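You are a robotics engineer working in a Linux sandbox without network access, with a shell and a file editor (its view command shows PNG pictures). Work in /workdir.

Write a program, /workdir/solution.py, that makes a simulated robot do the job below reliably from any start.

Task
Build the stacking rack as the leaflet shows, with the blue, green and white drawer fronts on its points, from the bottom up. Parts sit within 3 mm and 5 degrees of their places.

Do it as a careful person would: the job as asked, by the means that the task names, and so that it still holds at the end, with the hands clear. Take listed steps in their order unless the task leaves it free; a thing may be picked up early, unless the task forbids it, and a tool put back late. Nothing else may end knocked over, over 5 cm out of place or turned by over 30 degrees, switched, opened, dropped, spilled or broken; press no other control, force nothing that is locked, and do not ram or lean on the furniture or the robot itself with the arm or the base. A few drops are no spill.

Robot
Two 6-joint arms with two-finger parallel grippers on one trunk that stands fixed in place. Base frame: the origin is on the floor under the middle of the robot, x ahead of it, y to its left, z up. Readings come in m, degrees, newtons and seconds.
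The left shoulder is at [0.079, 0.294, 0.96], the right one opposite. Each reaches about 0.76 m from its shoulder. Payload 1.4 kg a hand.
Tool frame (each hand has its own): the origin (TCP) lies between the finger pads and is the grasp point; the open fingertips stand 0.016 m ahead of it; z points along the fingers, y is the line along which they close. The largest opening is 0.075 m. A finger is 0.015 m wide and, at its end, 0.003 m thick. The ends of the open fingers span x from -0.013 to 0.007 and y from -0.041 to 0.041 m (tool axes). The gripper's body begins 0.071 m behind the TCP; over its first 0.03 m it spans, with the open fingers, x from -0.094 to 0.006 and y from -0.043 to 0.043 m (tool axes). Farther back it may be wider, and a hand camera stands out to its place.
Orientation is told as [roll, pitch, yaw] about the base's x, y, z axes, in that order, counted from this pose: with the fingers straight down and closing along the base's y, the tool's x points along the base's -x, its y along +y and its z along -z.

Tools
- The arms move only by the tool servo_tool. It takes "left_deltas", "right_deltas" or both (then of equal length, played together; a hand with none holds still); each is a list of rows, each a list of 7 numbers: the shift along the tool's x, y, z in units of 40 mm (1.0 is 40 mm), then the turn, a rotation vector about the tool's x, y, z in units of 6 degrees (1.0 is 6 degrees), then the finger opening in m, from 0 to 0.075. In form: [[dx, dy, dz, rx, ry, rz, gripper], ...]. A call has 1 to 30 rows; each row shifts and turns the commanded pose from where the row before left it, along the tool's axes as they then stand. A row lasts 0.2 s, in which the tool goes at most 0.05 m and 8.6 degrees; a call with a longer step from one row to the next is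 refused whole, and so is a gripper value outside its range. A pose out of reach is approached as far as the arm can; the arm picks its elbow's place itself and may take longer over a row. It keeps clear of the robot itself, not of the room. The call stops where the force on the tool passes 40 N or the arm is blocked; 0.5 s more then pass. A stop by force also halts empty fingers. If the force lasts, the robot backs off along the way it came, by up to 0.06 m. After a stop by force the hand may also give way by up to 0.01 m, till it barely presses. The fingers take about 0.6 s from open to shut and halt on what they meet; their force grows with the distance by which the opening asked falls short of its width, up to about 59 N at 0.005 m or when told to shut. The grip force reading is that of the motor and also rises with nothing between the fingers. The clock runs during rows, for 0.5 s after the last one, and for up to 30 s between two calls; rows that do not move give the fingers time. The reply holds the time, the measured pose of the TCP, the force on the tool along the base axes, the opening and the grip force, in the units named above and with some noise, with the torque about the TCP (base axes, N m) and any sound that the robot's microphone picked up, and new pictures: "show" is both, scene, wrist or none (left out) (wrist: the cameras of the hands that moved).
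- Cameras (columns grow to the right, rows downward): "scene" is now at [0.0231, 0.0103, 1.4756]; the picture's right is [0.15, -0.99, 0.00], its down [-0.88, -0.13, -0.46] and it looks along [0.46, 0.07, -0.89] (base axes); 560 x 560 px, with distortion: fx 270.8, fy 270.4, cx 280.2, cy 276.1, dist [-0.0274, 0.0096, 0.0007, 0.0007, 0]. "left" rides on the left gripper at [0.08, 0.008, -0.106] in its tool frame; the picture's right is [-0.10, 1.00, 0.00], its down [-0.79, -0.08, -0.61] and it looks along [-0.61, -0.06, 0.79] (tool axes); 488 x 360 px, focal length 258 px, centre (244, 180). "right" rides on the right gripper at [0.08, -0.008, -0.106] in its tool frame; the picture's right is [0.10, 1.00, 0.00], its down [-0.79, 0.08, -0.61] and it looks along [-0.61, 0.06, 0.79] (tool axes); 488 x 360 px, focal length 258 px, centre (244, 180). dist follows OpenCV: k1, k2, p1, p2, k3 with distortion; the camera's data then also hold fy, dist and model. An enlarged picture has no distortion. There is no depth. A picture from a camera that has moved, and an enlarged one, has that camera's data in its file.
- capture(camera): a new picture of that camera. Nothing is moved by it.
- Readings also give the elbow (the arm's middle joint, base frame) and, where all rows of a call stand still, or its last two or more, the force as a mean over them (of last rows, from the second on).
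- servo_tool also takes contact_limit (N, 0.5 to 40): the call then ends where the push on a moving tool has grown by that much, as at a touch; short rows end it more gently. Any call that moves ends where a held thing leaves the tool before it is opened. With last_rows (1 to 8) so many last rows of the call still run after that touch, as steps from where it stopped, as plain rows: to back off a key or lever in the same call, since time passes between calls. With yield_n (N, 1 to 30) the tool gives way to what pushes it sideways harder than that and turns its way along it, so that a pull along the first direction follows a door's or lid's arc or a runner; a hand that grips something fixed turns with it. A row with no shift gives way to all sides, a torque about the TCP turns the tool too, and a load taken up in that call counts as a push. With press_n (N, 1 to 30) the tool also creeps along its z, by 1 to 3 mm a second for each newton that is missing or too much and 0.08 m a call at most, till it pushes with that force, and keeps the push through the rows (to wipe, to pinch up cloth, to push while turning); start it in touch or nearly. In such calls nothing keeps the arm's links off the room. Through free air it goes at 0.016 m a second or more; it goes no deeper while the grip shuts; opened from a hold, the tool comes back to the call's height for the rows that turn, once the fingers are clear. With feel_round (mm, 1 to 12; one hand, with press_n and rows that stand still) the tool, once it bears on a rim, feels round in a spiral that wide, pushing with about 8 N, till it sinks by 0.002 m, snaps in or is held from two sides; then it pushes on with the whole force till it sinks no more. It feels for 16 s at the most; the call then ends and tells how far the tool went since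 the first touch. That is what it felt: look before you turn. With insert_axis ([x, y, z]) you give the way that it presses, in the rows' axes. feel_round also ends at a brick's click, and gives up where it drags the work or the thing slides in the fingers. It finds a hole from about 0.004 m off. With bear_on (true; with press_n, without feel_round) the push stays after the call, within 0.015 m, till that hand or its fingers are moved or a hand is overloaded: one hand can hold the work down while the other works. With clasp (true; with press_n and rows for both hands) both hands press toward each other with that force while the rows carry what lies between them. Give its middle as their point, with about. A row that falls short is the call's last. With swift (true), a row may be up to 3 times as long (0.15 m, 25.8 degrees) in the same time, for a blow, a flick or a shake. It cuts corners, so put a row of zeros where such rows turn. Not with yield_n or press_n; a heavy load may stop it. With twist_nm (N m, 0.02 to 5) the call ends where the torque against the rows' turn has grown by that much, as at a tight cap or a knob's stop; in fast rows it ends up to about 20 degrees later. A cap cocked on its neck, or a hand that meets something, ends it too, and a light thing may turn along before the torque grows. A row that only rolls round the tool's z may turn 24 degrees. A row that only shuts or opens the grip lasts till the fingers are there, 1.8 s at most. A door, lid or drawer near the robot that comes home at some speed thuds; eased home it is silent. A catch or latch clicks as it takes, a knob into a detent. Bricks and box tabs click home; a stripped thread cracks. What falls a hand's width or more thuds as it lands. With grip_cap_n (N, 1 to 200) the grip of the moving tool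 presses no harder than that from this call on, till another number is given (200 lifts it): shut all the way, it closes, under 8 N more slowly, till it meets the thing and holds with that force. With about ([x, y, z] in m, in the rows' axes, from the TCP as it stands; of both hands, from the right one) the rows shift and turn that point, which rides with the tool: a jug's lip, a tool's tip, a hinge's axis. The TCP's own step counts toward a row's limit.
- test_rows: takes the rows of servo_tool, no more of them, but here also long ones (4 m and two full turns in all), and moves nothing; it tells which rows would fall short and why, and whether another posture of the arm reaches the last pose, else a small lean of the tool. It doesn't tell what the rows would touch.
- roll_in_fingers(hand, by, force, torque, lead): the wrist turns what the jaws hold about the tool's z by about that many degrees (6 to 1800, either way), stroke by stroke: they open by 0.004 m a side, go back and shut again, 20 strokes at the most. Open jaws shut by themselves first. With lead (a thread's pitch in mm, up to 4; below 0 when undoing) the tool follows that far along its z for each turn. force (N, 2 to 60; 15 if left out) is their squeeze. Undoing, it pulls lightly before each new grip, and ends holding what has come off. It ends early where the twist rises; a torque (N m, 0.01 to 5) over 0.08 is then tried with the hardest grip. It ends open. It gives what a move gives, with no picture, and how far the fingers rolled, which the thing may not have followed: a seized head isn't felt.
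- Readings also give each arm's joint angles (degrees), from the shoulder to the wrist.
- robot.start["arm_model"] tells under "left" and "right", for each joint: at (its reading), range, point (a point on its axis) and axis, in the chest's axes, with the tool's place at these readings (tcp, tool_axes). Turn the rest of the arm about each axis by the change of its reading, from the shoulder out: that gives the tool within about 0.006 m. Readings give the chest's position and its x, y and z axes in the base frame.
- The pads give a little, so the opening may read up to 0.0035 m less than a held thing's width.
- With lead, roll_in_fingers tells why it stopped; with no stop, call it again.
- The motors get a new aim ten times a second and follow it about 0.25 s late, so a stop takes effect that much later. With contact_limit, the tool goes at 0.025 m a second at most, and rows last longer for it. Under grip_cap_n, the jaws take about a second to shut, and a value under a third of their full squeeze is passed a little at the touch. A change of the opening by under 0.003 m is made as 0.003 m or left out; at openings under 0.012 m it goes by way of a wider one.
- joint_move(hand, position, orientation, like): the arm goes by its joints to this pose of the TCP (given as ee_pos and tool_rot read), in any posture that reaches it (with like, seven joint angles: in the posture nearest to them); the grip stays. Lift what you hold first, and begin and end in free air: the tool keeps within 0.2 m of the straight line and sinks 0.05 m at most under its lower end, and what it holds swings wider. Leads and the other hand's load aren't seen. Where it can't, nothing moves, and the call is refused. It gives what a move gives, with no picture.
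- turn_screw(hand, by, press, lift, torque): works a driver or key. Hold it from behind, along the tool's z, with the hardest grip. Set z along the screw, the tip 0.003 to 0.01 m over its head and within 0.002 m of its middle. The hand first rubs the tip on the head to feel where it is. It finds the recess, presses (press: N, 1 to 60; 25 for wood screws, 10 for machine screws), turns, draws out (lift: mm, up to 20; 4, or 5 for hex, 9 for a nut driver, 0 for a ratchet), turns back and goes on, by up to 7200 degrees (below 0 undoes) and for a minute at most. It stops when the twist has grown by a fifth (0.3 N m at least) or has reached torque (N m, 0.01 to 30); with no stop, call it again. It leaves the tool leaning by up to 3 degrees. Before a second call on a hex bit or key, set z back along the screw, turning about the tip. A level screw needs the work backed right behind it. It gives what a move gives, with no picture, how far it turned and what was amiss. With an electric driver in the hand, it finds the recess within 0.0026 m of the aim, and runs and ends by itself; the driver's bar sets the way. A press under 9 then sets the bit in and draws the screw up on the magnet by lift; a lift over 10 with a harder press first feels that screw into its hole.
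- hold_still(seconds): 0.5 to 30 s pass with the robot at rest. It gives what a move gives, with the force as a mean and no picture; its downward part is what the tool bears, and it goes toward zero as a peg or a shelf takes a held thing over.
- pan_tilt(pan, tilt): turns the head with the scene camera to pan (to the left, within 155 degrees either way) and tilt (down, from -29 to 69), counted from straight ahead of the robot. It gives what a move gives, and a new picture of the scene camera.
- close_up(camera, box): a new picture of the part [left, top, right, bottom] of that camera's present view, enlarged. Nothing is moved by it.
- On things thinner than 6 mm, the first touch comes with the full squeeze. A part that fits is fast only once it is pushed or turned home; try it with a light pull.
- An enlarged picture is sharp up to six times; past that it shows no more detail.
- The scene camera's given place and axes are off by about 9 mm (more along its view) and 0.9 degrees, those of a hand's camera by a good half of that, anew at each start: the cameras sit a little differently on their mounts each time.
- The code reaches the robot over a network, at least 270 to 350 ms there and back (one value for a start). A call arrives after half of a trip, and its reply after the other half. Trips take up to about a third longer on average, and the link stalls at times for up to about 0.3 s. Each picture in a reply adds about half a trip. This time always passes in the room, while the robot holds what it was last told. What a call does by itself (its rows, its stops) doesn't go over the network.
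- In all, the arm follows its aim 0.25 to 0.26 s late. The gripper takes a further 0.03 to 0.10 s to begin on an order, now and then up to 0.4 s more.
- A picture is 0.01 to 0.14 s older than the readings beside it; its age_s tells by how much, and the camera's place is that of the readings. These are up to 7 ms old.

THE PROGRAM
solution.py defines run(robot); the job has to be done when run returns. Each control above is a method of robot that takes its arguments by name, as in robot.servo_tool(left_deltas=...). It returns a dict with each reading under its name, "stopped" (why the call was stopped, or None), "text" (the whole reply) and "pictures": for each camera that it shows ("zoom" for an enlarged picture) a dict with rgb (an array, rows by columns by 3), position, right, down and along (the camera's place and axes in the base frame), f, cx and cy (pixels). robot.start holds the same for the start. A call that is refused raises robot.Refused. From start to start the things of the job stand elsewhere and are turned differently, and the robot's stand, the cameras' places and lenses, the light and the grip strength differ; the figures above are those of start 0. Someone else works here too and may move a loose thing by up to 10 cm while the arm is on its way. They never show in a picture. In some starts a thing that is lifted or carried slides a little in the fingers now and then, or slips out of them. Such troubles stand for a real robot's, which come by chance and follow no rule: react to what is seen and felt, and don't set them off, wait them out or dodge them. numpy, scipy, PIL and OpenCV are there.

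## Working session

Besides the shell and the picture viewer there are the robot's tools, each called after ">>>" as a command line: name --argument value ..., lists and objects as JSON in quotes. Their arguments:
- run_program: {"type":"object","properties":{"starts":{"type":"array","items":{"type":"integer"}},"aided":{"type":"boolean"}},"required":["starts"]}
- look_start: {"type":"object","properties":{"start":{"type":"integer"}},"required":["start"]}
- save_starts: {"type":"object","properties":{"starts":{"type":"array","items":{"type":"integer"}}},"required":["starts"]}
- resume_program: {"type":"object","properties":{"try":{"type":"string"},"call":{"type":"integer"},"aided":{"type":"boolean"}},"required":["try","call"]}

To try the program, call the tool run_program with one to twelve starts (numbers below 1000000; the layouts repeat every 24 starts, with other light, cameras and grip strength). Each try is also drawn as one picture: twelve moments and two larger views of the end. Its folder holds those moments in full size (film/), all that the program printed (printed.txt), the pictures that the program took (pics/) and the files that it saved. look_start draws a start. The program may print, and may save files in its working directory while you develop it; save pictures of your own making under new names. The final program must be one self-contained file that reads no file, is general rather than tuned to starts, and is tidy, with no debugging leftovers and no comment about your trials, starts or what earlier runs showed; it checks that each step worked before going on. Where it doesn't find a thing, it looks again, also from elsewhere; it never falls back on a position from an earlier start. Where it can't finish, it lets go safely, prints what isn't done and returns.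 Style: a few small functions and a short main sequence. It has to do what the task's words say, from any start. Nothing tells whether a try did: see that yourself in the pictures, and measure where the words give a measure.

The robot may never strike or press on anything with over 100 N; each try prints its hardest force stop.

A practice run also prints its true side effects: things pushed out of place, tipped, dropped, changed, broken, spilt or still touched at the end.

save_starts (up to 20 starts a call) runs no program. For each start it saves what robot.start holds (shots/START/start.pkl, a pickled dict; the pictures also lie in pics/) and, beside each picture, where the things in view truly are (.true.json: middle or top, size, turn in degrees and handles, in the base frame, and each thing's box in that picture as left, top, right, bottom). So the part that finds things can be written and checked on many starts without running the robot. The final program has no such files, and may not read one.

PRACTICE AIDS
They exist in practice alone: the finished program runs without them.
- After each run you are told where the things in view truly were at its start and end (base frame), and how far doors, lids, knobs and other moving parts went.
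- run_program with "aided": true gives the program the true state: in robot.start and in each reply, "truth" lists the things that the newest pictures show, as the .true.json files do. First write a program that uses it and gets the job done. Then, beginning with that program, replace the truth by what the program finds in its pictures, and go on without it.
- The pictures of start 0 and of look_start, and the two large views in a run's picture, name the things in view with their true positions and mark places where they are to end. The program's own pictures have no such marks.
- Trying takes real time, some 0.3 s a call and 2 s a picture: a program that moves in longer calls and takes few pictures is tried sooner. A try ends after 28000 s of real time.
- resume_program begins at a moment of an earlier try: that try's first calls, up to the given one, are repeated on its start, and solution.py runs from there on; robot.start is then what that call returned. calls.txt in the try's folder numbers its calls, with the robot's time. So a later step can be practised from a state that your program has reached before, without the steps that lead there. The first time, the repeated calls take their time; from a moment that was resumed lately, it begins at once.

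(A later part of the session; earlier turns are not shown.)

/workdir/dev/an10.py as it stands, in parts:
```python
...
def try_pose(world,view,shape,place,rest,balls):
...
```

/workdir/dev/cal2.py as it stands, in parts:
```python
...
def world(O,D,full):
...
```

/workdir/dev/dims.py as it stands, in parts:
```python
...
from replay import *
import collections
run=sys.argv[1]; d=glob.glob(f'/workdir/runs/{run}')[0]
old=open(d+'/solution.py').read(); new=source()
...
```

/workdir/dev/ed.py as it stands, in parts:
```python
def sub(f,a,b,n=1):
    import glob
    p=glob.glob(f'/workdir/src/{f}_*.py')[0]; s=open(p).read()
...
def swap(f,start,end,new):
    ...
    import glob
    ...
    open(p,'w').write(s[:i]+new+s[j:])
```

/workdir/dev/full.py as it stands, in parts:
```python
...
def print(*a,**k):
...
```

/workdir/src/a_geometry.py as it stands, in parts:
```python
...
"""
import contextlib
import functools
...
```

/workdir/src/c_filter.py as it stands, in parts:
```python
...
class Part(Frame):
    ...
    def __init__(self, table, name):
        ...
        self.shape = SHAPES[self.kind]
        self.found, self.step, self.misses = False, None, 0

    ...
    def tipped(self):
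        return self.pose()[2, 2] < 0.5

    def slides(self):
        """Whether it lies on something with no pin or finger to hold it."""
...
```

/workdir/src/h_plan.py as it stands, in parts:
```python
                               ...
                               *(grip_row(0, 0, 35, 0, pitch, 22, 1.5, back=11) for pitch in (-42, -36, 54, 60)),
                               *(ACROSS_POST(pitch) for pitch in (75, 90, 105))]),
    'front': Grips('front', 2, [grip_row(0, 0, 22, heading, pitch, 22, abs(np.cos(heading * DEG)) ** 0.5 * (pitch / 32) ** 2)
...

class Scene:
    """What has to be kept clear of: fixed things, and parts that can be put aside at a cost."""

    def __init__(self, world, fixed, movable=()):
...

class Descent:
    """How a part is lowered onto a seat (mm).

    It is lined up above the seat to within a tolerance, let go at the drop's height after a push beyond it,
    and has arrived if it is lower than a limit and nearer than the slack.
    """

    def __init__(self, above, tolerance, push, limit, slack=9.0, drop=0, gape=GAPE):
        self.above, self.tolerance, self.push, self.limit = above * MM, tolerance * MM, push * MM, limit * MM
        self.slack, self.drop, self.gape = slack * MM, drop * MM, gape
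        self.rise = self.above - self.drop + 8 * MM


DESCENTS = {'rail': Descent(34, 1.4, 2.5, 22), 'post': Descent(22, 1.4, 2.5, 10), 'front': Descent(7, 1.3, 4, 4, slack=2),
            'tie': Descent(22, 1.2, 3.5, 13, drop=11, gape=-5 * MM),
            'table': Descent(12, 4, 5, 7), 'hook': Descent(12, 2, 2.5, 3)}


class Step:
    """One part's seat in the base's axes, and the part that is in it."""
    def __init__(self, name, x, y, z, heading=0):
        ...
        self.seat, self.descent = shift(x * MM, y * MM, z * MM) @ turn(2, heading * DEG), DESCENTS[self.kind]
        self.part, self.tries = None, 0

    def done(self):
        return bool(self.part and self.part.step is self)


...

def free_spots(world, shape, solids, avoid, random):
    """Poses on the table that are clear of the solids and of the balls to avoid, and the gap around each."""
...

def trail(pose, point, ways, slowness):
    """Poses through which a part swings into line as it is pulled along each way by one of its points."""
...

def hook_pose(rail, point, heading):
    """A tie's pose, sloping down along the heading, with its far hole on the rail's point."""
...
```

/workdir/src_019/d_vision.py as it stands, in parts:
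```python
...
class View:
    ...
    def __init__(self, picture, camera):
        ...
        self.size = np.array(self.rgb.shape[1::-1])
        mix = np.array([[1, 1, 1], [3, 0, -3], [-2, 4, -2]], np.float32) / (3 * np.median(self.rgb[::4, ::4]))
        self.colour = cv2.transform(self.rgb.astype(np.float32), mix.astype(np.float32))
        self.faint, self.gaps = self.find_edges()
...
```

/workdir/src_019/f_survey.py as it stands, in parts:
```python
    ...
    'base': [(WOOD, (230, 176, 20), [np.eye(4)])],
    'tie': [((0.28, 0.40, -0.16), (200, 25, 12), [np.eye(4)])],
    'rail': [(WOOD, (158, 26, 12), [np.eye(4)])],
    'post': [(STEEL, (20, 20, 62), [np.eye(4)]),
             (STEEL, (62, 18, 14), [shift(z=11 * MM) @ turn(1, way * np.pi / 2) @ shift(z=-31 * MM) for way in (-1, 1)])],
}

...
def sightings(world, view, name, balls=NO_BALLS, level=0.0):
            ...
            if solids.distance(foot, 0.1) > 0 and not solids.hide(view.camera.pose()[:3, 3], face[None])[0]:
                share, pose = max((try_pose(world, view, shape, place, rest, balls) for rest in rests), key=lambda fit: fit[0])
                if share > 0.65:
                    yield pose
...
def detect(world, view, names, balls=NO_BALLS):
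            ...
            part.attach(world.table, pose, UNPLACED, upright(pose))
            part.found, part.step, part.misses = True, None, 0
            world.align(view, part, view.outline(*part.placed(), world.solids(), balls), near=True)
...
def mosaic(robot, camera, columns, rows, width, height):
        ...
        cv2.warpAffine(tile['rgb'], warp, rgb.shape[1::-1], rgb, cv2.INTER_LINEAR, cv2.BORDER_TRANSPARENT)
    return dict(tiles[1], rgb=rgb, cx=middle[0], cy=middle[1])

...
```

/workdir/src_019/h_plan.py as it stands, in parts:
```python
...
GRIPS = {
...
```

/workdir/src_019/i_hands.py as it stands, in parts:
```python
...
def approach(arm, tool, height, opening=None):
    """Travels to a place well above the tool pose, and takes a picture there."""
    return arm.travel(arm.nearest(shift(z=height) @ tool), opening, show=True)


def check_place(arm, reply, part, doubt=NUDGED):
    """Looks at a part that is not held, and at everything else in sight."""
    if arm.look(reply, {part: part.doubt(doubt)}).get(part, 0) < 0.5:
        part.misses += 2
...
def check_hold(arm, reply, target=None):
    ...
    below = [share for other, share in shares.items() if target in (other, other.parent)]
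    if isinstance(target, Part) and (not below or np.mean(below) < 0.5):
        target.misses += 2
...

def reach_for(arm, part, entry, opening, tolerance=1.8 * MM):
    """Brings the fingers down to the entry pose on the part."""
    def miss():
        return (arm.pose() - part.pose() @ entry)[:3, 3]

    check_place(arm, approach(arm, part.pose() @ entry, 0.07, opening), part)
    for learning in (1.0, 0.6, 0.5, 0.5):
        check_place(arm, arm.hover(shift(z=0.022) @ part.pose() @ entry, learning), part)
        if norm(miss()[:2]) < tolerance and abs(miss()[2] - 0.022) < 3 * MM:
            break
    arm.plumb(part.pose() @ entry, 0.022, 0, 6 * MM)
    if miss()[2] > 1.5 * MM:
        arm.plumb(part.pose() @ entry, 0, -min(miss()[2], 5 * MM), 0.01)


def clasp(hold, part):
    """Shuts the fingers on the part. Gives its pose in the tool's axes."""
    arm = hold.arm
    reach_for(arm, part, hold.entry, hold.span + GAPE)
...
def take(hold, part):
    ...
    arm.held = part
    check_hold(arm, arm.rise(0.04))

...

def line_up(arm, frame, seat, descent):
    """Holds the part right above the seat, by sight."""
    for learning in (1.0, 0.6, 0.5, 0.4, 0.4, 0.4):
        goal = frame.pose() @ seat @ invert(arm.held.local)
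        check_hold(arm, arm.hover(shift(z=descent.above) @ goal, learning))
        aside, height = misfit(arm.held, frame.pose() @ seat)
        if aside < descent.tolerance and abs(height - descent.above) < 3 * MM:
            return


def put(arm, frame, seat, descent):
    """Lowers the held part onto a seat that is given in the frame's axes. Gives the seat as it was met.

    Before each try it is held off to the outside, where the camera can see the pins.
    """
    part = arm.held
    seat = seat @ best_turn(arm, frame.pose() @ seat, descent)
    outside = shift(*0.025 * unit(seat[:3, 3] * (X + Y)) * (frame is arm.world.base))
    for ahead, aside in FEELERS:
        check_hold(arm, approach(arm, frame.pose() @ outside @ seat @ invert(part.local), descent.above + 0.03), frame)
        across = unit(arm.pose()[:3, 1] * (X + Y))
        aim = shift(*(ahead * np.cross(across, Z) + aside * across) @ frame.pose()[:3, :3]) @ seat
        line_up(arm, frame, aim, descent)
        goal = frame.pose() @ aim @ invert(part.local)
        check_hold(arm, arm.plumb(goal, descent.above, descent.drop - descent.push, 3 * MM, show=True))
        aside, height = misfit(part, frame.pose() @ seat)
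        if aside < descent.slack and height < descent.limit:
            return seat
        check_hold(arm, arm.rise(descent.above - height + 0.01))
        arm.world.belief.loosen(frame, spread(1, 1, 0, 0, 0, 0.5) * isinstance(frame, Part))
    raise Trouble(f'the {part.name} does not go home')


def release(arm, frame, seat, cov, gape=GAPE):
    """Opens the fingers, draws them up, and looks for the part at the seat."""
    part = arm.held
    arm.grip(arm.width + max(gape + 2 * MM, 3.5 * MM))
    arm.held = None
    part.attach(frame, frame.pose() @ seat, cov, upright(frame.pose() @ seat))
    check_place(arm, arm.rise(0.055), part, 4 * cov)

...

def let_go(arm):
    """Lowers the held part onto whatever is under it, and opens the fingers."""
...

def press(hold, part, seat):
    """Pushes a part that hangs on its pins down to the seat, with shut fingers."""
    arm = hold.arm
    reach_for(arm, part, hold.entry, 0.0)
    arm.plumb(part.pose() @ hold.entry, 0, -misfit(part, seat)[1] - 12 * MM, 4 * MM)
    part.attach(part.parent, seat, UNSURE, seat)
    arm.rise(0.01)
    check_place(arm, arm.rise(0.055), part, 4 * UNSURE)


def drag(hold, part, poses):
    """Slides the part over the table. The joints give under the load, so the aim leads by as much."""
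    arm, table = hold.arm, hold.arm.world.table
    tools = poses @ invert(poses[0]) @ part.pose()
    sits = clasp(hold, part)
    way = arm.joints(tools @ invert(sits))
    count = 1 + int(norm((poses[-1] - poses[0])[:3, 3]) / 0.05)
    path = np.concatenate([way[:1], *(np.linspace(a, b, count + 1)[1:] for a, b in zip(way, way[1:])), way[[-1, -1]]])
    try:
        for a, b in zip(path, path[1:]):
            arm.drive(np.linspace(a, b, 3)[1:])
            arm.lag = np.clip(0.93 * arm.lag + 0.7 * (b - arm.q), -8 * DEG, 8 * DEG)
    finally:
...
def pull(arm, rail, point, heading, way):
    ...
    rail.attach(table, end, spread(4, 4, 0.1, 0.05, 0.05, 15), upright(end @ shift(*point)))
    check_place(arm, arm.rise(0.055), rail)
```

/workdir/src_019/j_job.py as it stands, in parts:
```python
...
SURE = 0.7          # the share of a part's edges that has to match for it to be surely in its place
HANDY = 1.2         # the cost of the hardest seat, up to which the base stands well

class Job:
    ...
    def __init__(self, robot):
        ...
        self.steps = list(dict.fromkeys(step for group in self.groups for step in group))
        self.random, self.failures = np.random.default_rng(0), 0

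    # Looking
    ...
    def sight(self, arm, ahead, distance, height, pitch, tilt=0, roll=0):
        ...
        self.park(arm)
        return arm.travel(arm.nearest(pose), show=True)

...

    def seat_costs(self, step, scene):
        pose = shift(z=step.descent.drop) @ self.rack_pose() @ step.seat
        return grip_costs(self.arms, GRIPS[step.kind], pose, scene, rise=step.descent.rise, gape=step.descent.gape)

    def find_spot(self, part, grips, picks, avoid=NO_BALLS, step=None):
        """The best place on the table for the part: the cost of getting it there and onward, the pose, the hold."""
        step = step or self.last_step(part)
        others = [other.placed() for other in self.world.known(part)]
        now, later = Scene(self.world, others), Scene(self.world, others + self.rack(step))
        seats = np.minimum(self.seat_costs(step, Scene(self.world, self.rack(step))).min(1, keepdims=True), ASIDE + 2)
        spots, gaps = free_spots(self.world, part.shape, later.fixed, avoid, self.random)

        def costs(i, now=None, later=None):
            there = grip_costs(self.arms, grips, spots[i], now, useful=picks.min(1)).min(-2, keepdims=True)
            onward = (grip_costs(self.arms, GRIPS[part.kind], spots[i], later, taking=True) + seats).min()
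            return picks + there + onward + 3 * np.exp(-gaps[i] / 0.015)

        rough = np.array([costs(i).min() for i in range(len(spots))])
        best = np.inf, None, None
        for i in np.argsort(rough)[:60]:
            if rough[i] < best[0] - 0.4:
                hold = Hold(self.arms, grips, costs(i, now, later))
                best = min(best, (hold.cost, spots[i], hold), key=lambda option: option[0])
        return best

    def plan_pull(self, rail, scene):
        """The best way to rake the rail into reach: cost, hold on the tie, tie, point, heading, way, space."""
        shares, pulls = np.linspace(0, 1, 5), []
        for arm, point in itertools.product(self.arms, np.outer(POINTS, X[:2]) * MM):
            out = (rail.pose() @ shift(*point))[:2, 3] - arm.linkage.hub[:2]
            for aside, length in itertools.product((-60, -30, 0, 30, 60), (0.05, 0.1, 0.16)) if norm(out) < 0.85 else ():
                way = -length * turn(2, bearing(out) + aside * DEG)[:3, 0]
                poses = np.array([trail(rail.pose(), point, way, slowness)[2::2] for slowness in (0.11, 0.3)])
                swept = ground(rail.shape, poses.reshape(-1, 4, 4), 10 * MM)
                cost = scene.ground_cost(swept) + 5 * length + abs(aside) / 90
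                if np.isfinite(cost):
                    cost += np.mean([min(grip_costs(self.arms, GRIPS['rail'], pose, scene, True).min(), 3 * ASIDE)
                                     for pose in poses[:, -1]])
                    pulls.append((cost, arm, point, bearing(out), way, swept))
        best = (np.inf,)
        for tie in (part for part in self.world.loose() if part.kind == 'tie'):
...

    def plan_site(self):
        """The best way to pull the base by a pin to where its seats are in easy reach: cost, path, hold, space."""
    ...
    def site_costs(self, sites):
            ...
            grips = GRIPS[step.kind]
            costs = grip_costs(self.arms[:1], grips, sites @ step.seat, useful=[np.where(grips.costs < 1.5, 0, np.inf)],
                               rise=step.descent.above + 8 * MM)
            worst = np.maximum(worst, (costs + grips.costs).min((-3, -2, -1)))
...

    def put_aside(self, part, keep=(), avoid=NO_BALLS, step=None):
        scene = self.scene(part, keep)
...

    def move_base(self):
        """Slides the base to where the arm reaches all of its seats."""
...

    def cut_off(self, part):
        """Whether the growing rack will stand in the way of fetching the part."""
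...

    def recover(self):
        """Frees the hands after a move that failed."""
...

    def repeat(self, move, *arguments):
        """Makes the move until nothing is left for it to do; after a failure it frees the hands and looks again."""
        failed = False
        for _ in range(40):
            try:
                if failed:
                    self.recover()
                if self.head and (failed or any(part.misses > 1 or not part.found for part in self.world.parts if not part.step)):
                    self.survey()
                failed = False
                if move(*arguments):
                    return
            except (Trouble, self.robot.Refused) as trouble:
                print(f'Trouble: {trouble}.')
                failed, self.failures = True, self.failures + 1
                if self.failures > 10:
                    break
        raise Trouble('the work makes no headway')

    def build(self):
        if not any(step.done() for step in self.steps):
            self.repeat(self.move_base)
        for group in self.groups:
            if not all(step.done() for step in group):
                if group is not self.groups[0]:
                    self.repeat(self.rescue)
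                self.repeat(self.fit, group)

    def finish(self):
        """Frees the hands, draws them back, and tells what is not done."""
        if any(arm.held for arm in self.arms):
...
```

```bash
cd /workdir/dev; cat > e8.py <<'E'
from ed import *
sub('h',"*(ACROSS_POST(pitch) for pitch in (75, 90, 105))]),","*(grip_row(0, 0, 30, 0, pitch, 22, 3, back=9, blind=True) for pitch in (75, 90, 105))]),")
sub('h',"""

class Scene:""","""PUSHES = Grips('tie', 1, [grip_row(0, 0, 17, heading, pitch, 0, 0, True)
                          for heading in range(0, 360, 30) for pitch in PITCHES[3:-1]])


class Scene:""")
swap('h',"class Descent:","class Step:",'''class Descent:
    """How a part is lowered onto a seat (mm).

    It is lined up above the seat to within a tolerance, let go at the drop's height after a push beyond it,
    and has arrived if it is lower than a limit and nearer than the slack.
    """

    def __init__(self, above, tolerance, push, limit, slack=9.0, drop=0, gape=GAPE, pinned=False):
        self.above, self.tolerance, self.push, self.limit = above * MM, tolerance * MM, push * MM, limit * MM
        self.slack, self.drop, self.gape, self.pinned = slack * MM, drop * MM, gape, pinned
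        self.rise = self.above - self.drop + 8 * MM


DESCENTS = {'rail': Descent(34, 1.4, 2.5, 22, pinned=True), 'post': Descent(22, 1.4, 2.5, 10, pinned=True),
            'tie': Descent(22, 1.2, 3.5, 13, drop=11, gape=-5 * MM, pinned=True), 'front': Descent(7, 1.3, 2, 4, slack=2),
            'table': Descent(18, 4, 4, 8, slack=14), 'hook': Descent(12, 2, 2.5, 3)}


''')
sub('h',"""        self.part, self.tries = None, 0

    def done(self):
        return bool(self.part and self.part.step is self)
""","""        self.part, self.tries, self.presses = None, 0, 0

    def done(self):
        return bool(self.part and self.part.step is self)

    def sits(self):
        \"\"\"Whether its part is measured to be in the seat; the demand is eased with each try.\"\"\"
        leeway = 2 + self.tries if self.descent.pinned else min(1.5 + 0.3 * self.tries, 2.7)
        return self.done() and norm((invert(self.seat) @ self.part.local)[:3, 3]) < leeway * MM
""")
swap('h',"def free_spots(","def trail(",'''def free_spots(world, shape, rest, solids, avoid, random):
    """Poses on the table that are clear of the solids and of the balls to avoid, and the gap around each."""
    x, y, heading = random.uniform((0.2, -0.7, 0), (0.7, 0.95, 2 * np.pi), (8000, 3)).T
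    spots = world.table.pose() @ shift(x, y) @ turn(2, heading) @ rest
    balls = place_balls(spots, shape.ground)
    edge = np.minimum(world.inland[cells(balls)], world.leeway[cells(balls)]) - 10 * MM
    gaps = (np.minimum(edge, solids.distance(balls[..., :3], 0.07)) - balls[..., 3]).min(1)
    top = world.table.pose()[2, 3] + shape.edges[:, 2].max()
    for ball in avoid[avoid[:, 2] - avoid[:, 3] < top + 10 * MM]:
        near = np.flatnonzero((gaps > 0) & (norm(spots[:, :2, 3] - ball[:2]) < 0.2))
        across = np.maximum(norm(balls[near, :, :2] - ball[:2]) - balls[near, :, 3], 0).min(1)
        gaps[near] = np.minimum(gaps[near], np.hypot(across, max(ball[2] - top, 0)) - ball[3] + 4 * MM)
    kept = np.flatnonzero(gaps > 12 * MM)[:500]
    return spots[kept], gaps[kept]


''')
sub('h',"def hook_pose(",'''def toppling(part):
    """Poses for fingertips that push a rail or tie off its side and onto its bottom."""
    pose = part.pose()
    middle = pose @ shift(z=6 * MM)
    place = upright(middle) @ turn(2, bearing(-pose[:, 2])) @ shift(z=-13 * MM)
    return place @ shift(np.linspace(-28, 35, 10) * MM)


def hook_pose(''')
# ---------------- hands
sub('i',"""    return arm.travel(arm.nearest(shift(z=height) @ tool), opening, show=True)


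def check_place(arm, reply, part, doubt=NUDGED):
    \"\"\"Looks at a part that is not held, and at everything else in sight.\"\"\"
    if arm.look(reply, {part: part.doubt(doubt)}).get(part, 0) < 0.5:""","""    arm.travel(arm.nearest(shift(z=height) @ tool), opening)
    return arm.picture()


def withdraw(arm, height):
    \"\"\"Goes straight up, and takes a picture there.\"\"\"
    arm.rise(height)
    return arm.picture()


def check_place(arm, reply, part, doubt=NUDGED):
    \"\"\"Looks at a part that is not held, and at everything else in sight.\"\"\"
    if arm.look(reply, {part: part.doubt(doubt)}).get(part, 0) < 0.5:""")
sub('i',"    if isinstance(target, Part) and (not below or np.mean(below) < 0.5):","    if isinstance(target, Part) and below and np.mean(below) < 0.5:")
swap('i',"def reach_for(","def clasp(",'''def reach_for(arm, part, entry, opening, tolerance=1.8 * MM):
    """Brings the fingers down to the entry pose on the part."""
    def miss():
        return (arm.pose() - part.pose() @ entry)[:3, 3]

    check_place(arm, approach(arm, part.pose() @ entry, 0.07, opening), part)
    for learning in (1.0, 0.6, 0.5, 0.5):
        check_place(arm, arm.hover(shift(z=0.022) @ part.pose() @ entry, learning), part)
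        if norm(miss()[:2]) < tolerance and abs(miss()[2] - 0.022) < 3 * MM:
            break
    if norm(miss()[:2]) > GAPE / 2:
        raise Trouble(f'the fingers cannot be brought to the {part.name}')
    arm.plumb(part.pose() @ entry, 0.022, 0, 6 * MM)
    if miss()[2] > 1.5 * MM:
        arm.plumb(part.pose() @ entry, 0, -min(miss()[2], 5 * MM), 0.01)


''')
sub('i',"    check_hold(arm, arm.rise(0.04))","    check_hold(arm, withdraw(arm, 0.04))")
swap('i',"def line_up(","def let_go(",'''def line_up(arm, frame, seat, descent):
    """Holds the part right above the seat, by sight."""
    for learning in (1.0, 0.6, 0.5, 0.4, 0.4, 0.4):
        goal = frame.pose() @ seat @ invert(arm.held.local)
        check_hold(arm, arm.hover(shift(z=descent.above) @ goal, learning), frame)
        aside, height = misfit(arm.held, frame.pose() @ seat)
        if aside < descent.tolerance and abs(height - descent.above) < 3 * MM:
            return
    if aside > descent.tolerance + 4 * MM:
        raise Trouble(f'the {arm.held.name} cannot be lined up')


def put(arm, frame, seat, descent):
    """Lowers the held part onto a seat that is given in the frame's axes. Gives the seat as it was met.

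    Before each try a rail or tie is held off to the outside, where the camera can see the pins.
    """
    part = arm.held
    seat = seat @ best_turn(arm, frame.pose() @ seat, descent)
    outside = shift(*0.025 * unit(seat[:3, 3] * (X + Y)) * (descent.pinned and part.kind != 'post'))
    for ahead, aside in FEELERS:
        check_hold(arm, approach(arm, frame.pose() @ outside @ seat @ invert(part.local), descent.above + 0.03), frame)
        across = unit(arm.pose()[:3, 1] * (X + Y))
        aim = shift(*(ahead * np.cross(across, Z) + aside * across) @ frame.pose()[:3, :3]) @ seat
        line_up(arm, frame, aim, descent)
        goal = frame.pose() @ aim @ invert(part.local)
        check_hold(arm, arm.plumb(goal, descent.above, descent.drop - descent.push, 3 * MM, show=True))
        aside, height = misfit(part, frame.pose() @ seat)
        if aside < descent.slack and height < descent.limit:
            return seat
        check_hold(arm, withdraw(arm, descent.above - height + 0.01))
        arm.world.belief.loosen(frame, spread(1, 1, 0, 0, 0, 0.5) * isinstance(frame, Part))
    raise Trouble(f'the {part.name} does not go home')


def release(arm, frame, seat, descent):
    """Opens the fingers, draws them up, and looks for the part at the seat."""
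    part = arm.held
    cov, doubt = (RAISED, 4 * UNSURE) if descent.pinned else (RESTING, 4 * RESTING)
    arm.grip(arm.width + max(descent.gape + 2 * MM, 3.5 * MM))
    arm.held = None
    part.attach(frame, frame.pose() @ seat, cov, upright(frame.pose() @ seat))
    check_place(arm, withdraw(arm, 0.055), part, doubt)


def set_down(arm, spot):
    """Puts the held part on the table."""
    table, descent = arm.world.table, DESCENTS['table']
    arm.held.laid = True
    release(arm, table, put(arm, table, invert(table.pose()) @ spot, descent), descent)


''')
swap('i',"def press(","def drag(",'''def press(hold, part, seat):
    """Pushes a part that hangs on its pins down to the seat, with shut fingers."""
    arm = hold.arm
    reach_for(arm, part, hold.entry, 0.0)
    arm.plumb(part.pose() @ hold.entry, 0, -misfit(part, seat)[1] - 12 * MM, 4 * MM)
    part.attach(part.parent, seat, RAISED, seat)
    arm.rise(0.01)
    check_place(arm, withdraw(arm, 0.055), part, 4 * UNSURE)


def topple(hold, part):
    """Pushes over a rail or tie that lies on its side, with shut fingers."""
    arm = hold.arm
    reach_for(arm, part, invert(part.pose()) @ toppling(part)[0] @ hold.pose, 0.0)
    part.found = False
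    arm.drive(arm.joints(toppling(part) @ hold.pose))
    arm.rise(0.07)


''')
sub('i',"""            arm.lag = np.clip(0.93 * arm.lag + 0.7 * (b - arm.q), -8 * DEG, 8 * DEG)""","""            arm.lag *= 0.93
            arm.learn(arm.pose(b), 0.7, (0.06, 8 * DEG))""")
sub('i',"""    check_place(arm, arm.rise(0.055), rail)""","""    rail.misses = 2
    arm.rise(0.055)""")
sub('c',"        self.found, self.step, self.misses = False, None, 0","        self.found, self.step, self.misses, self.laid = False, None, 0, False")
E
python3 e8.py; grep -n "PUSHES" -B3 -A4 ../src/h_plan.py | head -30
```

```text
57-RAKES = Grips('tie', 2, [grip_row(-72, 0, 3, 0, pitch, 25, 0, True) for pitch in PITCHES[5:]])
58-PRESSES = Grips('tie', 2, [grip_row(x, 0, 12, heading, pitch, 0, abs(x) / 30, True)
59-                           for x in (0, -20) for heading in range(0, 180, 30) for pitch in PITCHES[3:-1]])
60:PUSHES = Grips('tie', 1, [grip_row(0, 0, 17, heading, pitch, 0, 0, True)
61-                          for heading in range(0, 360, 30) for pitch in PITCHES[3:-1]])
62-
63-
64-class Scene:
```

```bash
cd /workdir/dev; cat > e9.py <<'E'
from ed import *
sub('j',"""        self.random, self.failures = np.random.default_rng(0), 0
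""","""        self.random, self.failed, self.failures = np.random.default_rng(0), False, 0
""")
sub('j',"        return arm.travel(arm.nearest(pose), show=True)","        return approach(arm, pose, 0)")
swap('j',"    def seat_costs(","    def plan_site(",'''    def seat_costs(self, step, scene):
        grips, descent = GRIPS[step.kind], step.descent
        return grip_costs(self.arms, grips, shift(z=descent.drop) @ self.rack_pose() @ step.seat, scene,
                          useful=[np.where(grips.blind, np.inf, 0)] * 2, rise=descent.rise, gape=descent.gape)

    def next_use(self, step):
        """How a part for the step will be taken up: the grips, their costs at the seat, and the rack by then."""
        seats = self.seat_costs(step, Scene(self.world, self.rack(step)))
        return GRIPS[step.kind], np.minimum(seats.min(1, keepdims=True), ASIDE + 2), self.rack(step)

    def find_spot(self, part, grips, picks, avoid=NO_BALLS, use=None):
        """The best place on the table for the part: the cost of getting it there and onward, the pose, the hold."""
        next_grips, next_costs, rack = use or self.next_use(self.last_step(part))
        others = [other.placed() for other in self.world.known(part)]
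        now, later = Scene(self.world, others), Scene(self.world, others + rack)
        rests = [np.eye(4), *TIPPED['post'][:part.kind == 'post' and part.tipped()]]
        spots, gaps = map(np.concatenate, zip(*(free_spots(self.world, part.shape, rest, later.fixed, avoid, self.random)
                                                for rest in rests)))
        risks = 3 * np.exp(-gaps / 0.015) + 2 * np.exp(-self.world.inland[cells(spots[:, :3, 3])] / 0.04)

        def costs(i, now=None, later=None):
            there = grip_costs(self.arms, grips, spots[i], now, useful=picks.min(1)).min(-2, keepdims=True)
            onward = (grip_costs(self.arms, next_grips, spots[i], later, taking=True) + next_costs).min()
            return picks + there + onward + risks[i]

        rough = np.array([costs(i).min() for i in range(len(spots))])
        best = np.inf, None, None
        for i in np.argsort(rough)[:60]:
            if rough[i] < best[0] - 0.4:
                hold = Hold(self.arms, grips, costs(i, now, later))
                best = min(best, (hold.cost, spots[i], hold), key=lambda option: option[0])
        return best

    def ways_to_pull(self, rail, scene):
        """Ways in which the rail can be pulled toward an arm: cost, arm, point, way, and the ground that it sweeps."""
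        for arm, point in itertools.product(self.arms, np.outer(POINTS, X[:2]) * MM):
            out = (rail.pose() @ shift(*point))[:2, 3] - arm.linkage.hub[:2]
            for aside, length in itertools.product(range(-90, 91, 30), (0.05, 0.1, 0.16)) if norm(out) < 0.85 else ():
                way = -length * turn(2, bearing(out) + aside * DEG)[:3, 0]
                poses = np.array([trail(rail.pose(), point, way, slowness)[2::2] for slowness in (0.11, 0.3)])
                swept = ground(rail.shape, poses.reshape(-1, 4, 4), 10 * MM)
                cost = scene.ground_cost(swept) + 5 * length + abs(aside) / 90
                if np.isfinite(cost):
                    cost += np.mean([min(grip_costs(self.arms, GRIPS['rail'], pose, scene, True).min(), 3 * ASIDE)
                                     for pose in poses[:, -1]])
                    yield cost, arm, point, way, swept

    def plan_pull(self, rail, scene):
        """The best way to rake a rail into reach with a tie."""
        best = Pull(np.inf)
        if rail.kind != 'rail' or rail.tipped():
            return best
        ways = sorted(self.ways_to_pull(rail, scene), key=lambda option: option[0])
        for tie in (part for part in self.world.loose() if part.kind == 'tie'):
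            around = self.scene(tie, [rail])
            picks, relay = self.picks(tie, around, RAKES), self.picks(tie, around).min() + RELAY
            rest = Scene(self.world, scene.placed, [part for part in scene.movable if part is not tie])
            for cost, arm, point, way, swept in ways:
                ahead = bearing((rail.pose() @ shift(*point))[:2, 3] - arm.linkage.hub[:2])
                for heading in ahead + np.array([0, -25, 25]) * DEG if cost + min(picks.min(), relay) < best.cost else ():
                    ties = shift(*np.outer(way, np.linspace(0, 1, 5))) @ hook_pose(rail.pose(), point, heading)
                    held = place_balls(ties, tie.shape.ground + [0, 0, 0, 3 * MM]).reshape(-1, 4)
                    hooks = grip_costs(self.arms, RAKES, ties, rest)[:, :, :1].max(0)
                    hooks[1 - self.arms.index(arm)] = np.inf
                    hold = Hold(self.arms, RAKES, hooks + np.minimum(picks, relay) + cost + rest.ground_cost(held))
                    if hold.cost < best.cost:
                        use = None if (hooks + picks).min() <= hooks.min() + relay else (RAKES, hooks, [])
                        space = np.r_[swept, held, hold.space(ties @ hold.turn)]
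                        best = Pull(hold.cost, rail, point, heading, way, tie, hold, space, use)
        return best

''')
sub('j',"""            costs = grip_costs(self.arms[:1], grips, sites @ step.seat, useful=[np.where(grips.costs < 1.5, 0, np.inf)],
                               rise=step.descent.above + 8 * MM)""","""            easy = np.where((grips.costs < 1.5) & ~grips.blind, 0, np.inf)
            costs = grip_costs(self.arms[:1], grips, sites @ step.seat, useful=[easy], rise=step.descent.above + 8 * MM)""")
swap('j',"    def put_aside(","    def move_base(",'''    def put_aside(self, part, keep=(), avoid=NO_BALLS, use=None):
        scene = self.scene(part, keep)
        picks = self.picks(part, scene)
        if not np.isfinite(picks.min()):
            return self.free([part], keep, avoid)
        cost, spot, hold = self.find_spot(part, GRIPS[part.kind], picks, avoid, use)
        if not np.isfinite(cost):
            raise Trouble(f'there is no room to put the {part.name} aside')
        if self.clear(scene, hold.entry_space(part.pose()), (*keep, part), avoid):
            self.park(hold.arm)
            take(hold, part)
            set_down(hold.arm, spot)

    def lay_down(self, arm, avoid=NO_BALLS):
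        """Puts what the arm holds on the best free spot."""
        part = arm.held
        row = invert(part.local), np.eye(4)[None], arm.width, arm.width, 0.0, False
        picks = np.where([[[other is arm]] for other in self.arms], 0, np.inf)
        cost, spot, _ = self.find_spot(part, Grips(part.kind, len(GRIPS[part.kind].turns), [row]), picks, avoid)
        if not np.isfinite(cost):
            raise Trouble(f'there is no room to put the {part.name} down')
        set_down(arm, spot)

    def free(self, parts, keep=(), avoid=NO_BALLS):
        """Works on one of some parts that cannot be gripped as they lie."""
        tipped = [part for part in parts if part.tipped() and part.kind in ('rail', 'tie')]
        if tipped:
            return self.right(tipped[0], keep, avoid)
        plan = min((self.plan_pull(part, self.scene(part, keep)) for part in parts), key=lambda plan: plan.cost)
        if not np.isfinite(plan.cost):
            raise Trouble(f'a {parts[0].name} is out of reach')
        self.rake(plan, (*keep, plan.rail), avoid)

    def right(self, part, keep, avoid):
        """Pushes over a rail or tie that lies on its side."""
        scene, poses = self.scene(part, keep), toppling(part)
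        start = Scene(self.world, [part.placed()])
        costs = grip_costs(self.arms, PUSHES, poses[::3], scene, True, gape=0).max(0)
        hold = Hold(self.arms, PUSHES, costs + grip_costs(self.arms, PUSHES, poses[0], start, gape=0) / 2)
        if not np.isfinite(hold.cost):
            raise Trouble(f'a {part.name} that lies on its side is out of reach')
        if self.clear(scene, hold.space(poses, 0), (*keep, part), avoid):
            self.park(hold.arm)
            topple(hold, part)

    def rake(self, plan, keep, avoid):
        """Pulls a rail nearer with a tie for a hook, once the tie lies right and nothing is in the way."""
        arm, tie = plan.hold.arm, plan.tie
        if plan.use:
            return self.put_aside(tie, keep, np.r_[avoid, plan.space], plan.use)
        if self.clear(self.scene(tie, keep), np.r_[plan.space, plan.hold.entry_space(tie.pose())], (*keep, tie), avoid):
            self.park(arm)
            take(plan.hold, tie)
            pull(arm, plan.rail, plan.point, plan.heading, plan.way)
            self.lay_down(arm, np.r_[avoid, plan.space])

''')
swap('j',"    def cut_off(","    def recover(",'''    def hemmed(self, part):
        """The rack as it will stand by the part's last turn, and whether it will then be hard to grip."""
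        scene = Scene(self.world, self.rack(self.last_step(part)))
        return scene, grip_costs(self.arms, GRIPS[part.kind], part.pose(), scene, taking=True).min() > TIGHT

    def rescue(self):
        """Moves a part away that the growing rack would cut off."""
        for part in self.world.loose():
            scene, tight = self.hemmed(part)
            if tight and not part.laid and self.plan_pull(part, scene).cost > 2 * ASIDE:
                return self.put_aside(part)
        return True

    def fit(self, group):
        """Works toward the group's next step: its front first, then the farthest."""
        left = [step for step in group if not step.done()]
        if not left:
            return self.inspect(group)
        if any(self.settle(part, step) for step in left for part in self.world.loose() if part.name == step.name):
            return False
        far = {step: norm((self.base.pose() @ step.seat)[:2, 3] - self.arms[0].linkage.hub[:2]) for step in left}
        step = max(left, key=lambda step: (step.kind == 'front', far[step]))
        stock = [part for part in self.world.loose() if part.name == step.name]
        if not stock:
            self.seek()
            raise Trouble(f'a {step.name} was not to be seen')
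        grips, options = GRIPS[step.kind], []
        for part in stock:
            scene = self.scene(part)
            picks, seats = self.picks(part, scene), self.seat_costs(step, scene)
            hold = Hold(self.arms, grips, picks + seats.min(1, keepdims=True))
            cost = min(hold.cost, picks.min() + RELAY) - 2 * self.hemmed(part)[1]
            options.append((cost, part, scene, hold, Hold(self.arms, grips, hold.only(seats)), picks.min()))
        cost, part, scene, hold, seated, pick = min(options, key=lambda option: option[0])
        if not np.isfinite(cost):
            return self.free(stock)
        if hold.cost > pick + RELAY:
            return self.put_aside(part, use=self.next_use(step))
        seat = shift(z=step.descent.drop) @ self.base.pose() @ step.seat
        space = np.r_[hold.entry_space(part.pose()), seated.space(seat, step.descent.gape), ground(part.shape, seat[None], 0)]
        if self.clear(scene, space, (part,)):
            self.park(hold.arm)
            take(hold, part)
            self.mount(hold.arm, step)

    def mount(self, arm, step):
        """Puts the held part on the rack."""
        part = arm.held
        self.world.belief.loosen(self.base, spread(0.4, 0.4, 0, 0, 0, 0.15))
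        release(arm, self.base, put(arm, self.base, step.seat, step.descent), step.descent)
        step.tries, step.presses = step.tries + 1, 0
        if not self.accept(part, step):
            raise Trouble(f'the {part.name} does not sit right')
        self.failures = 0

    def nearest_seat(self, part, step):
        seats = self.base.pose() @ step.seat @ GRIPS[step.kind].turns
        return seats[norm((seats - part.pose())[:, :3, 0]).argmin()]

    def accept(self, part, step):
        """Counts the part as fitted if it sits right."""
        seat = self.nearest_seat(part, step)
        aside, height = misfit(part, seat)
        if aside < 5 * MM and -6 * MM < height < 2.5 * MM and not part.tipped():
            step.part, part.step = part, step
            if step.descent.pinned:
                part.attach(self.base, seat, PINNED, seat)
        return step.done()

    def settle(self, part, step):
        """Attends to a loose part on the step's pins, which may sit right after all or need a push. Gives True if so."""
        if not (step.descent.pinned and part.parent is self.base and not step.done()):
            return False
        if self.accept(part, step):
            return True
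        seat = self.nearest_seat(part, step)
        aside, height = misfit(part, seat)
        if part.kind == 'post' or step.presses > 1 or aside > 3 * MM or not 0 < height < step.descent.above - 8 * MM:
            return False
        hold = Hold(self.arms, PRESSES, self.picks(part, self.scene(part, self.world.parts), PRESSES))
        step.presses += 1
        if np.isfinite(hold.cost):
            self.park(hold.arm)
            press(hold, part, seat)
        return True

    def inspect(self, group):
        """Measures the group's parts with the head. One that is off its seat counts as loose again."""
        for step in group:
            self.world.belief.loosen(step.part, RESTING * (step.kind == 'front'))
        self.survey([step.part for step in group])
        for step in group:
            if not step.sits():
                step.part.step, step.tries = None, step.tries + step.descent.pinned
        return all(step.done() for step in group)

''')
swap('j',"    def repeat(","    def finish(",'''    def repeat(self, move, *arguments):
        """Makes the move until nothing is left for it to do; after a failure it frees the hands and looks again."""
        self.failures = 0
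        for _ in range(40):
            try:
                if self.failed:
                    self.recover()
                if self.head and (self.failed or any(part.lost() for part in self.world.parts)):
                    self.survey()
                self.failed = False
                if move(*arguments):
                    return
            except (Trouble, self.robot.Refused) as trouble:
                print(f'Trouble: {trouble}.')
                self.failed, self.failures = True, self.failures + 1
                if self.failures > 10:
                    break
        raise Trouble('the work makes no headway')

    def build(self):
        if not any(step.done() for step in self.steps):
            self.repeat(self.move_base)
        for group in self.groups:
            if not all(step.done() for step in group):
                if group is not self.groups[0]:
                    with contextlib.suppress(Trouble):
                        self.repeat(self.rescue)
                self.repeat(self.fit, group)

''')
sub('j',"""HANDY = 1.2 ""","""RELAY = ASIDE + 1.5  # the cost of laying a part down and taking it anew
HANDY = 1.2 """)
sub('h',"def free_spots(","""# A way to rake a rail. With a use, the tie first has to be laid so that it can be taken for that.
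Pull = collections.namedtuple('Pull', 'cost rail point heading way tie hold space use', defaults=[None] * 8)


def free_spots(""")
sub('a',"import contextlib","import collections\nimport contextlib")
sub('c',"""    def slides(self):""","""    def lost(self):
        return not self.step and (self.misses > 1 or not self.found)

    def slides(self):""")
sub('c',"        return self.pose()[2, 2] < 0.5","        return bool(self.pose()[2, 2] < 0.5)")
# ---------------- survey
sub('f',"""    'tie': [((0.28, 0.40, -0.16), (200, 25, 12), [np.eye(4)])],
    'rail': [(WOOD, (158, 26, 12), [np.eye(4)])],
    'post': [(STEEL, (20, 20, 62), [np.eye(4)]),
             (STEEL, (62, 18, 14), [shift(z=11 * MM) @ turn(1, way * np.pi / 2) @ shift(z=-31 * MM) for way in (-1, 1)])],
""","""    'tie': [((0.28, 0.40, -0.16), (200, 25, 12), [np.eye(4), *TIPPED['tie']])],
    'rail': [(WOOD, (158, 26, 12), [np.eye(4), *TIPPED['rail']])],
    'post': [(STEEL, (20, 20, 62), [np.eye(4)]), (STEEL, (62, 18, 14), TIPPED['post'])],
""")
sub('f',"""                share, pose = max((try_pose(world, view, shape, place, rest, balls) for rest in rests), key=lambda fit: fit[0])
""","""                fits = [try_pose(world, view, shape, place, rest, balls) for rest in rests]
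                share, pose = max(fits, key=lambda fit: fit[0] + 0.05 * fit[1][2, 2].clip(0))
""")
sub('f',"            part.found, part.step, part.misses = True, None, 0","            part.found, part.step, part.misses, part.laid = True, None, 0, False")
sub('f',"""    return dict(tiles[1], rgb=rgb, cx=middle[0], cy=middle[1])""","""    left, top, width, height = cv2.boundingRect(rgb.max(2))
    return dict(tiles[1], rgb=rgb[top:top + height, left:left + width], cx=middle[0] - left, cy=middle[1] - top)""")
sub('d',"""        mix = np.array([[1, 1, 1], [3, 0, -3], [-2, 4, -2]], np.float32) / (3 * np.median(self.rgb[::4, ::4]))
""","""        sample = self.rgb[::4, ::4]
        mix = np.array([[1, 1, 1], [3, 0, -3], [-2, 4, -2]]) / (3 * np.median(sample[sample > 0]))
""")
E
python3 e9.py; cat relayout.py an14.py an10.py | head -90; cat dbgroute.py
```

```text
"""rebuilds the layouts from the recorded surveys with the present code"""
from replay import *
src=source()+open('/workdir/dev/hooks.py').read()+'''
def run(robot):
    robot=Rec(robot); job=Job(robot); w=job.world; global JOB; JOB=job
    robot.servo_tool(left_deltas=0,show='none') ; robot.servo_tool(right_deltas=0,show='none')
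    job.park=job.seek=lambda *a:None; SIGHTS.clear(); job.prepare(); del job.park, job.seek
    rep=robot._r
    while rep.n+1<len(rep.calls):
        rep.n+=1; r=rep.get(rep.n); arm=job.arms['right_deltas' in rep.calls[rep.n][1]]; arm.sense(r)
        if r.get('pictures'): arm.look(r,limit=0.7)
'''
os.makedirs('/workdir/lay',exist_ok=True)
for i in map(int,sys.argv[1:]):
    G=replay(f'014_start{72+i}',src,quiet=True); job=G['JOB']
    print(i,[p.name for p in job.world.parts if not p.found],[(G['tag'](p),p.misses) for p in job.world.parts if p.misses],job.world.table.pose()[2,3].round(4))
    with open(f'/workdir/lay/{i}.pkl','wb') as f: G['_P'](f).dump(job)
import sys,io,contextlib,cv2,itertools
R=list(map(int,sys.argv[1:]))
for r in R:
    sys.argv=['',f'014_start{r}','x']
    with contextlib.redirect_stdout(io.StringIO()): exec(open('an10.py').read())
    v=G['VIEW']; print(r,[p.name for p in w.missing()])
    for name in G['LOOKS']:
        true=[p for p in w.known() if p.name==name]
        for p in true: p.found=False
        for tint,(l,wd,h),rests in G['LOOKS'][name]:
            fl=w.table.pose(); L=G['likeness'](G['top_view'](v,fl[2,3]+h/1000),tint)*(w.inland>0)*(w.leeway>.03); T=[];F=[]
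            for place in itertools.islice(G['patches'](L,l,wd),24):
                place=fl@place; so=w.solids(); foot,face=G['apply'](place,np.outer([4,h],G['Z'])/1000)
                if so.distance(foot,.1)<=0 or so.hide(v.camera.pose()[:3,3],face[None])[0]: continue
                s,pose=max((G['_tp'](w,v,G['SHAPES'][name.split()[-1]],place,rest,G['NO_BALLS']) for rest in rests),key=lambda f:f[0])
                g=np.stack(np.meshgrid(np.linspace(-.4,.4,7)*l,np.linspace(-.4,.4,7)*wd,0),-1).reshape(-1,3)/1000
                c=L[G['cells'](G['apply'](place,g))].mean()
                d=min(np.linalg.norm((p.pose()-pose)[:2,3]) for p in true)
                if d<.005 and len(rests)==1: T.append((s,c))
                elif d>.1: F.append((round(s,2),round(float(c),2),pose[:2,3].round(2).tolist()))
            print('  ',name,l,'true min %.2f %.2f'%tuple(np.min(T,0)) if T else '','false',sorted(F)[-2:])
        for p in true: p.found=True
from replay import *
run=sys.argv[1]
src=source()+open('/workdir/dev/hooks.py').read()+'''
_tp=try_pose
def try_pose(world,view,shape,place,rest,balls):
    o=_tp(world,view,shape,place,rest,balls); print('try',[k for k in SHAPES if SHAPES[k] is shape][0],place[:3,3].round(3),'lying' if rest[2,2]<.5 else '','%.2f'%o[0]); return o
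def run(robot):
    robot=Rec(robot); job=Job(robot); w=job.world; global JOB,VIEW; JOB=job
    robot.servo_tool(left_deltas=0,show='none') ; robot.servo_tool(right_deltas=0,show='none')
    hv=job.head_view
    def h(): global VIEW; VIEW=hv(); return VIEW
    job.head_view=h
    job.park=job.seek=lambda *a:None; SIGHTS.clear(); job.prepare()
'''
G=replay(run,src,quiet=True); w=G['JOB'].world
if len(sys.argv)<3: Image.fromarray(overlay(G,w,G['VIEW'],None,1)).save('/workdir/v/a.png')
_route=Arm.route
def route(self,goal,opening):
    try: return _route(self,goal,opening)
    except Trouble:
        solids=self.world.solids(self.held); load=NO_BALLS
        if self.held:
            load=apply(self.held.local,self.held.shape.edges[::3,:3]); load=np.c_[load,np.full(len(load),MM)]
        for n,q in (('start',self.q),('goal',goal)):
            g=self.world.clearance(self.balls(q,opening,load),solids)
            ups=[self.world.clearance(self.balls(self.allowed(self.joints(shift(z=z)@self.pose(q)),3*DEG),opening,load),solids).min()/MM for z in (.01,.03,.06,.1,.15,.21)]
            EVENTS.append('\n   %s q%s tcp%s gap%.1f ball%d/%d ups%s'%(n,(q/DEG).round(),self.pose(q)[:3,3],g.min()/MM,g.argmin(),len(g),np.round(ups)))
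        raise
Arm.route=route
```

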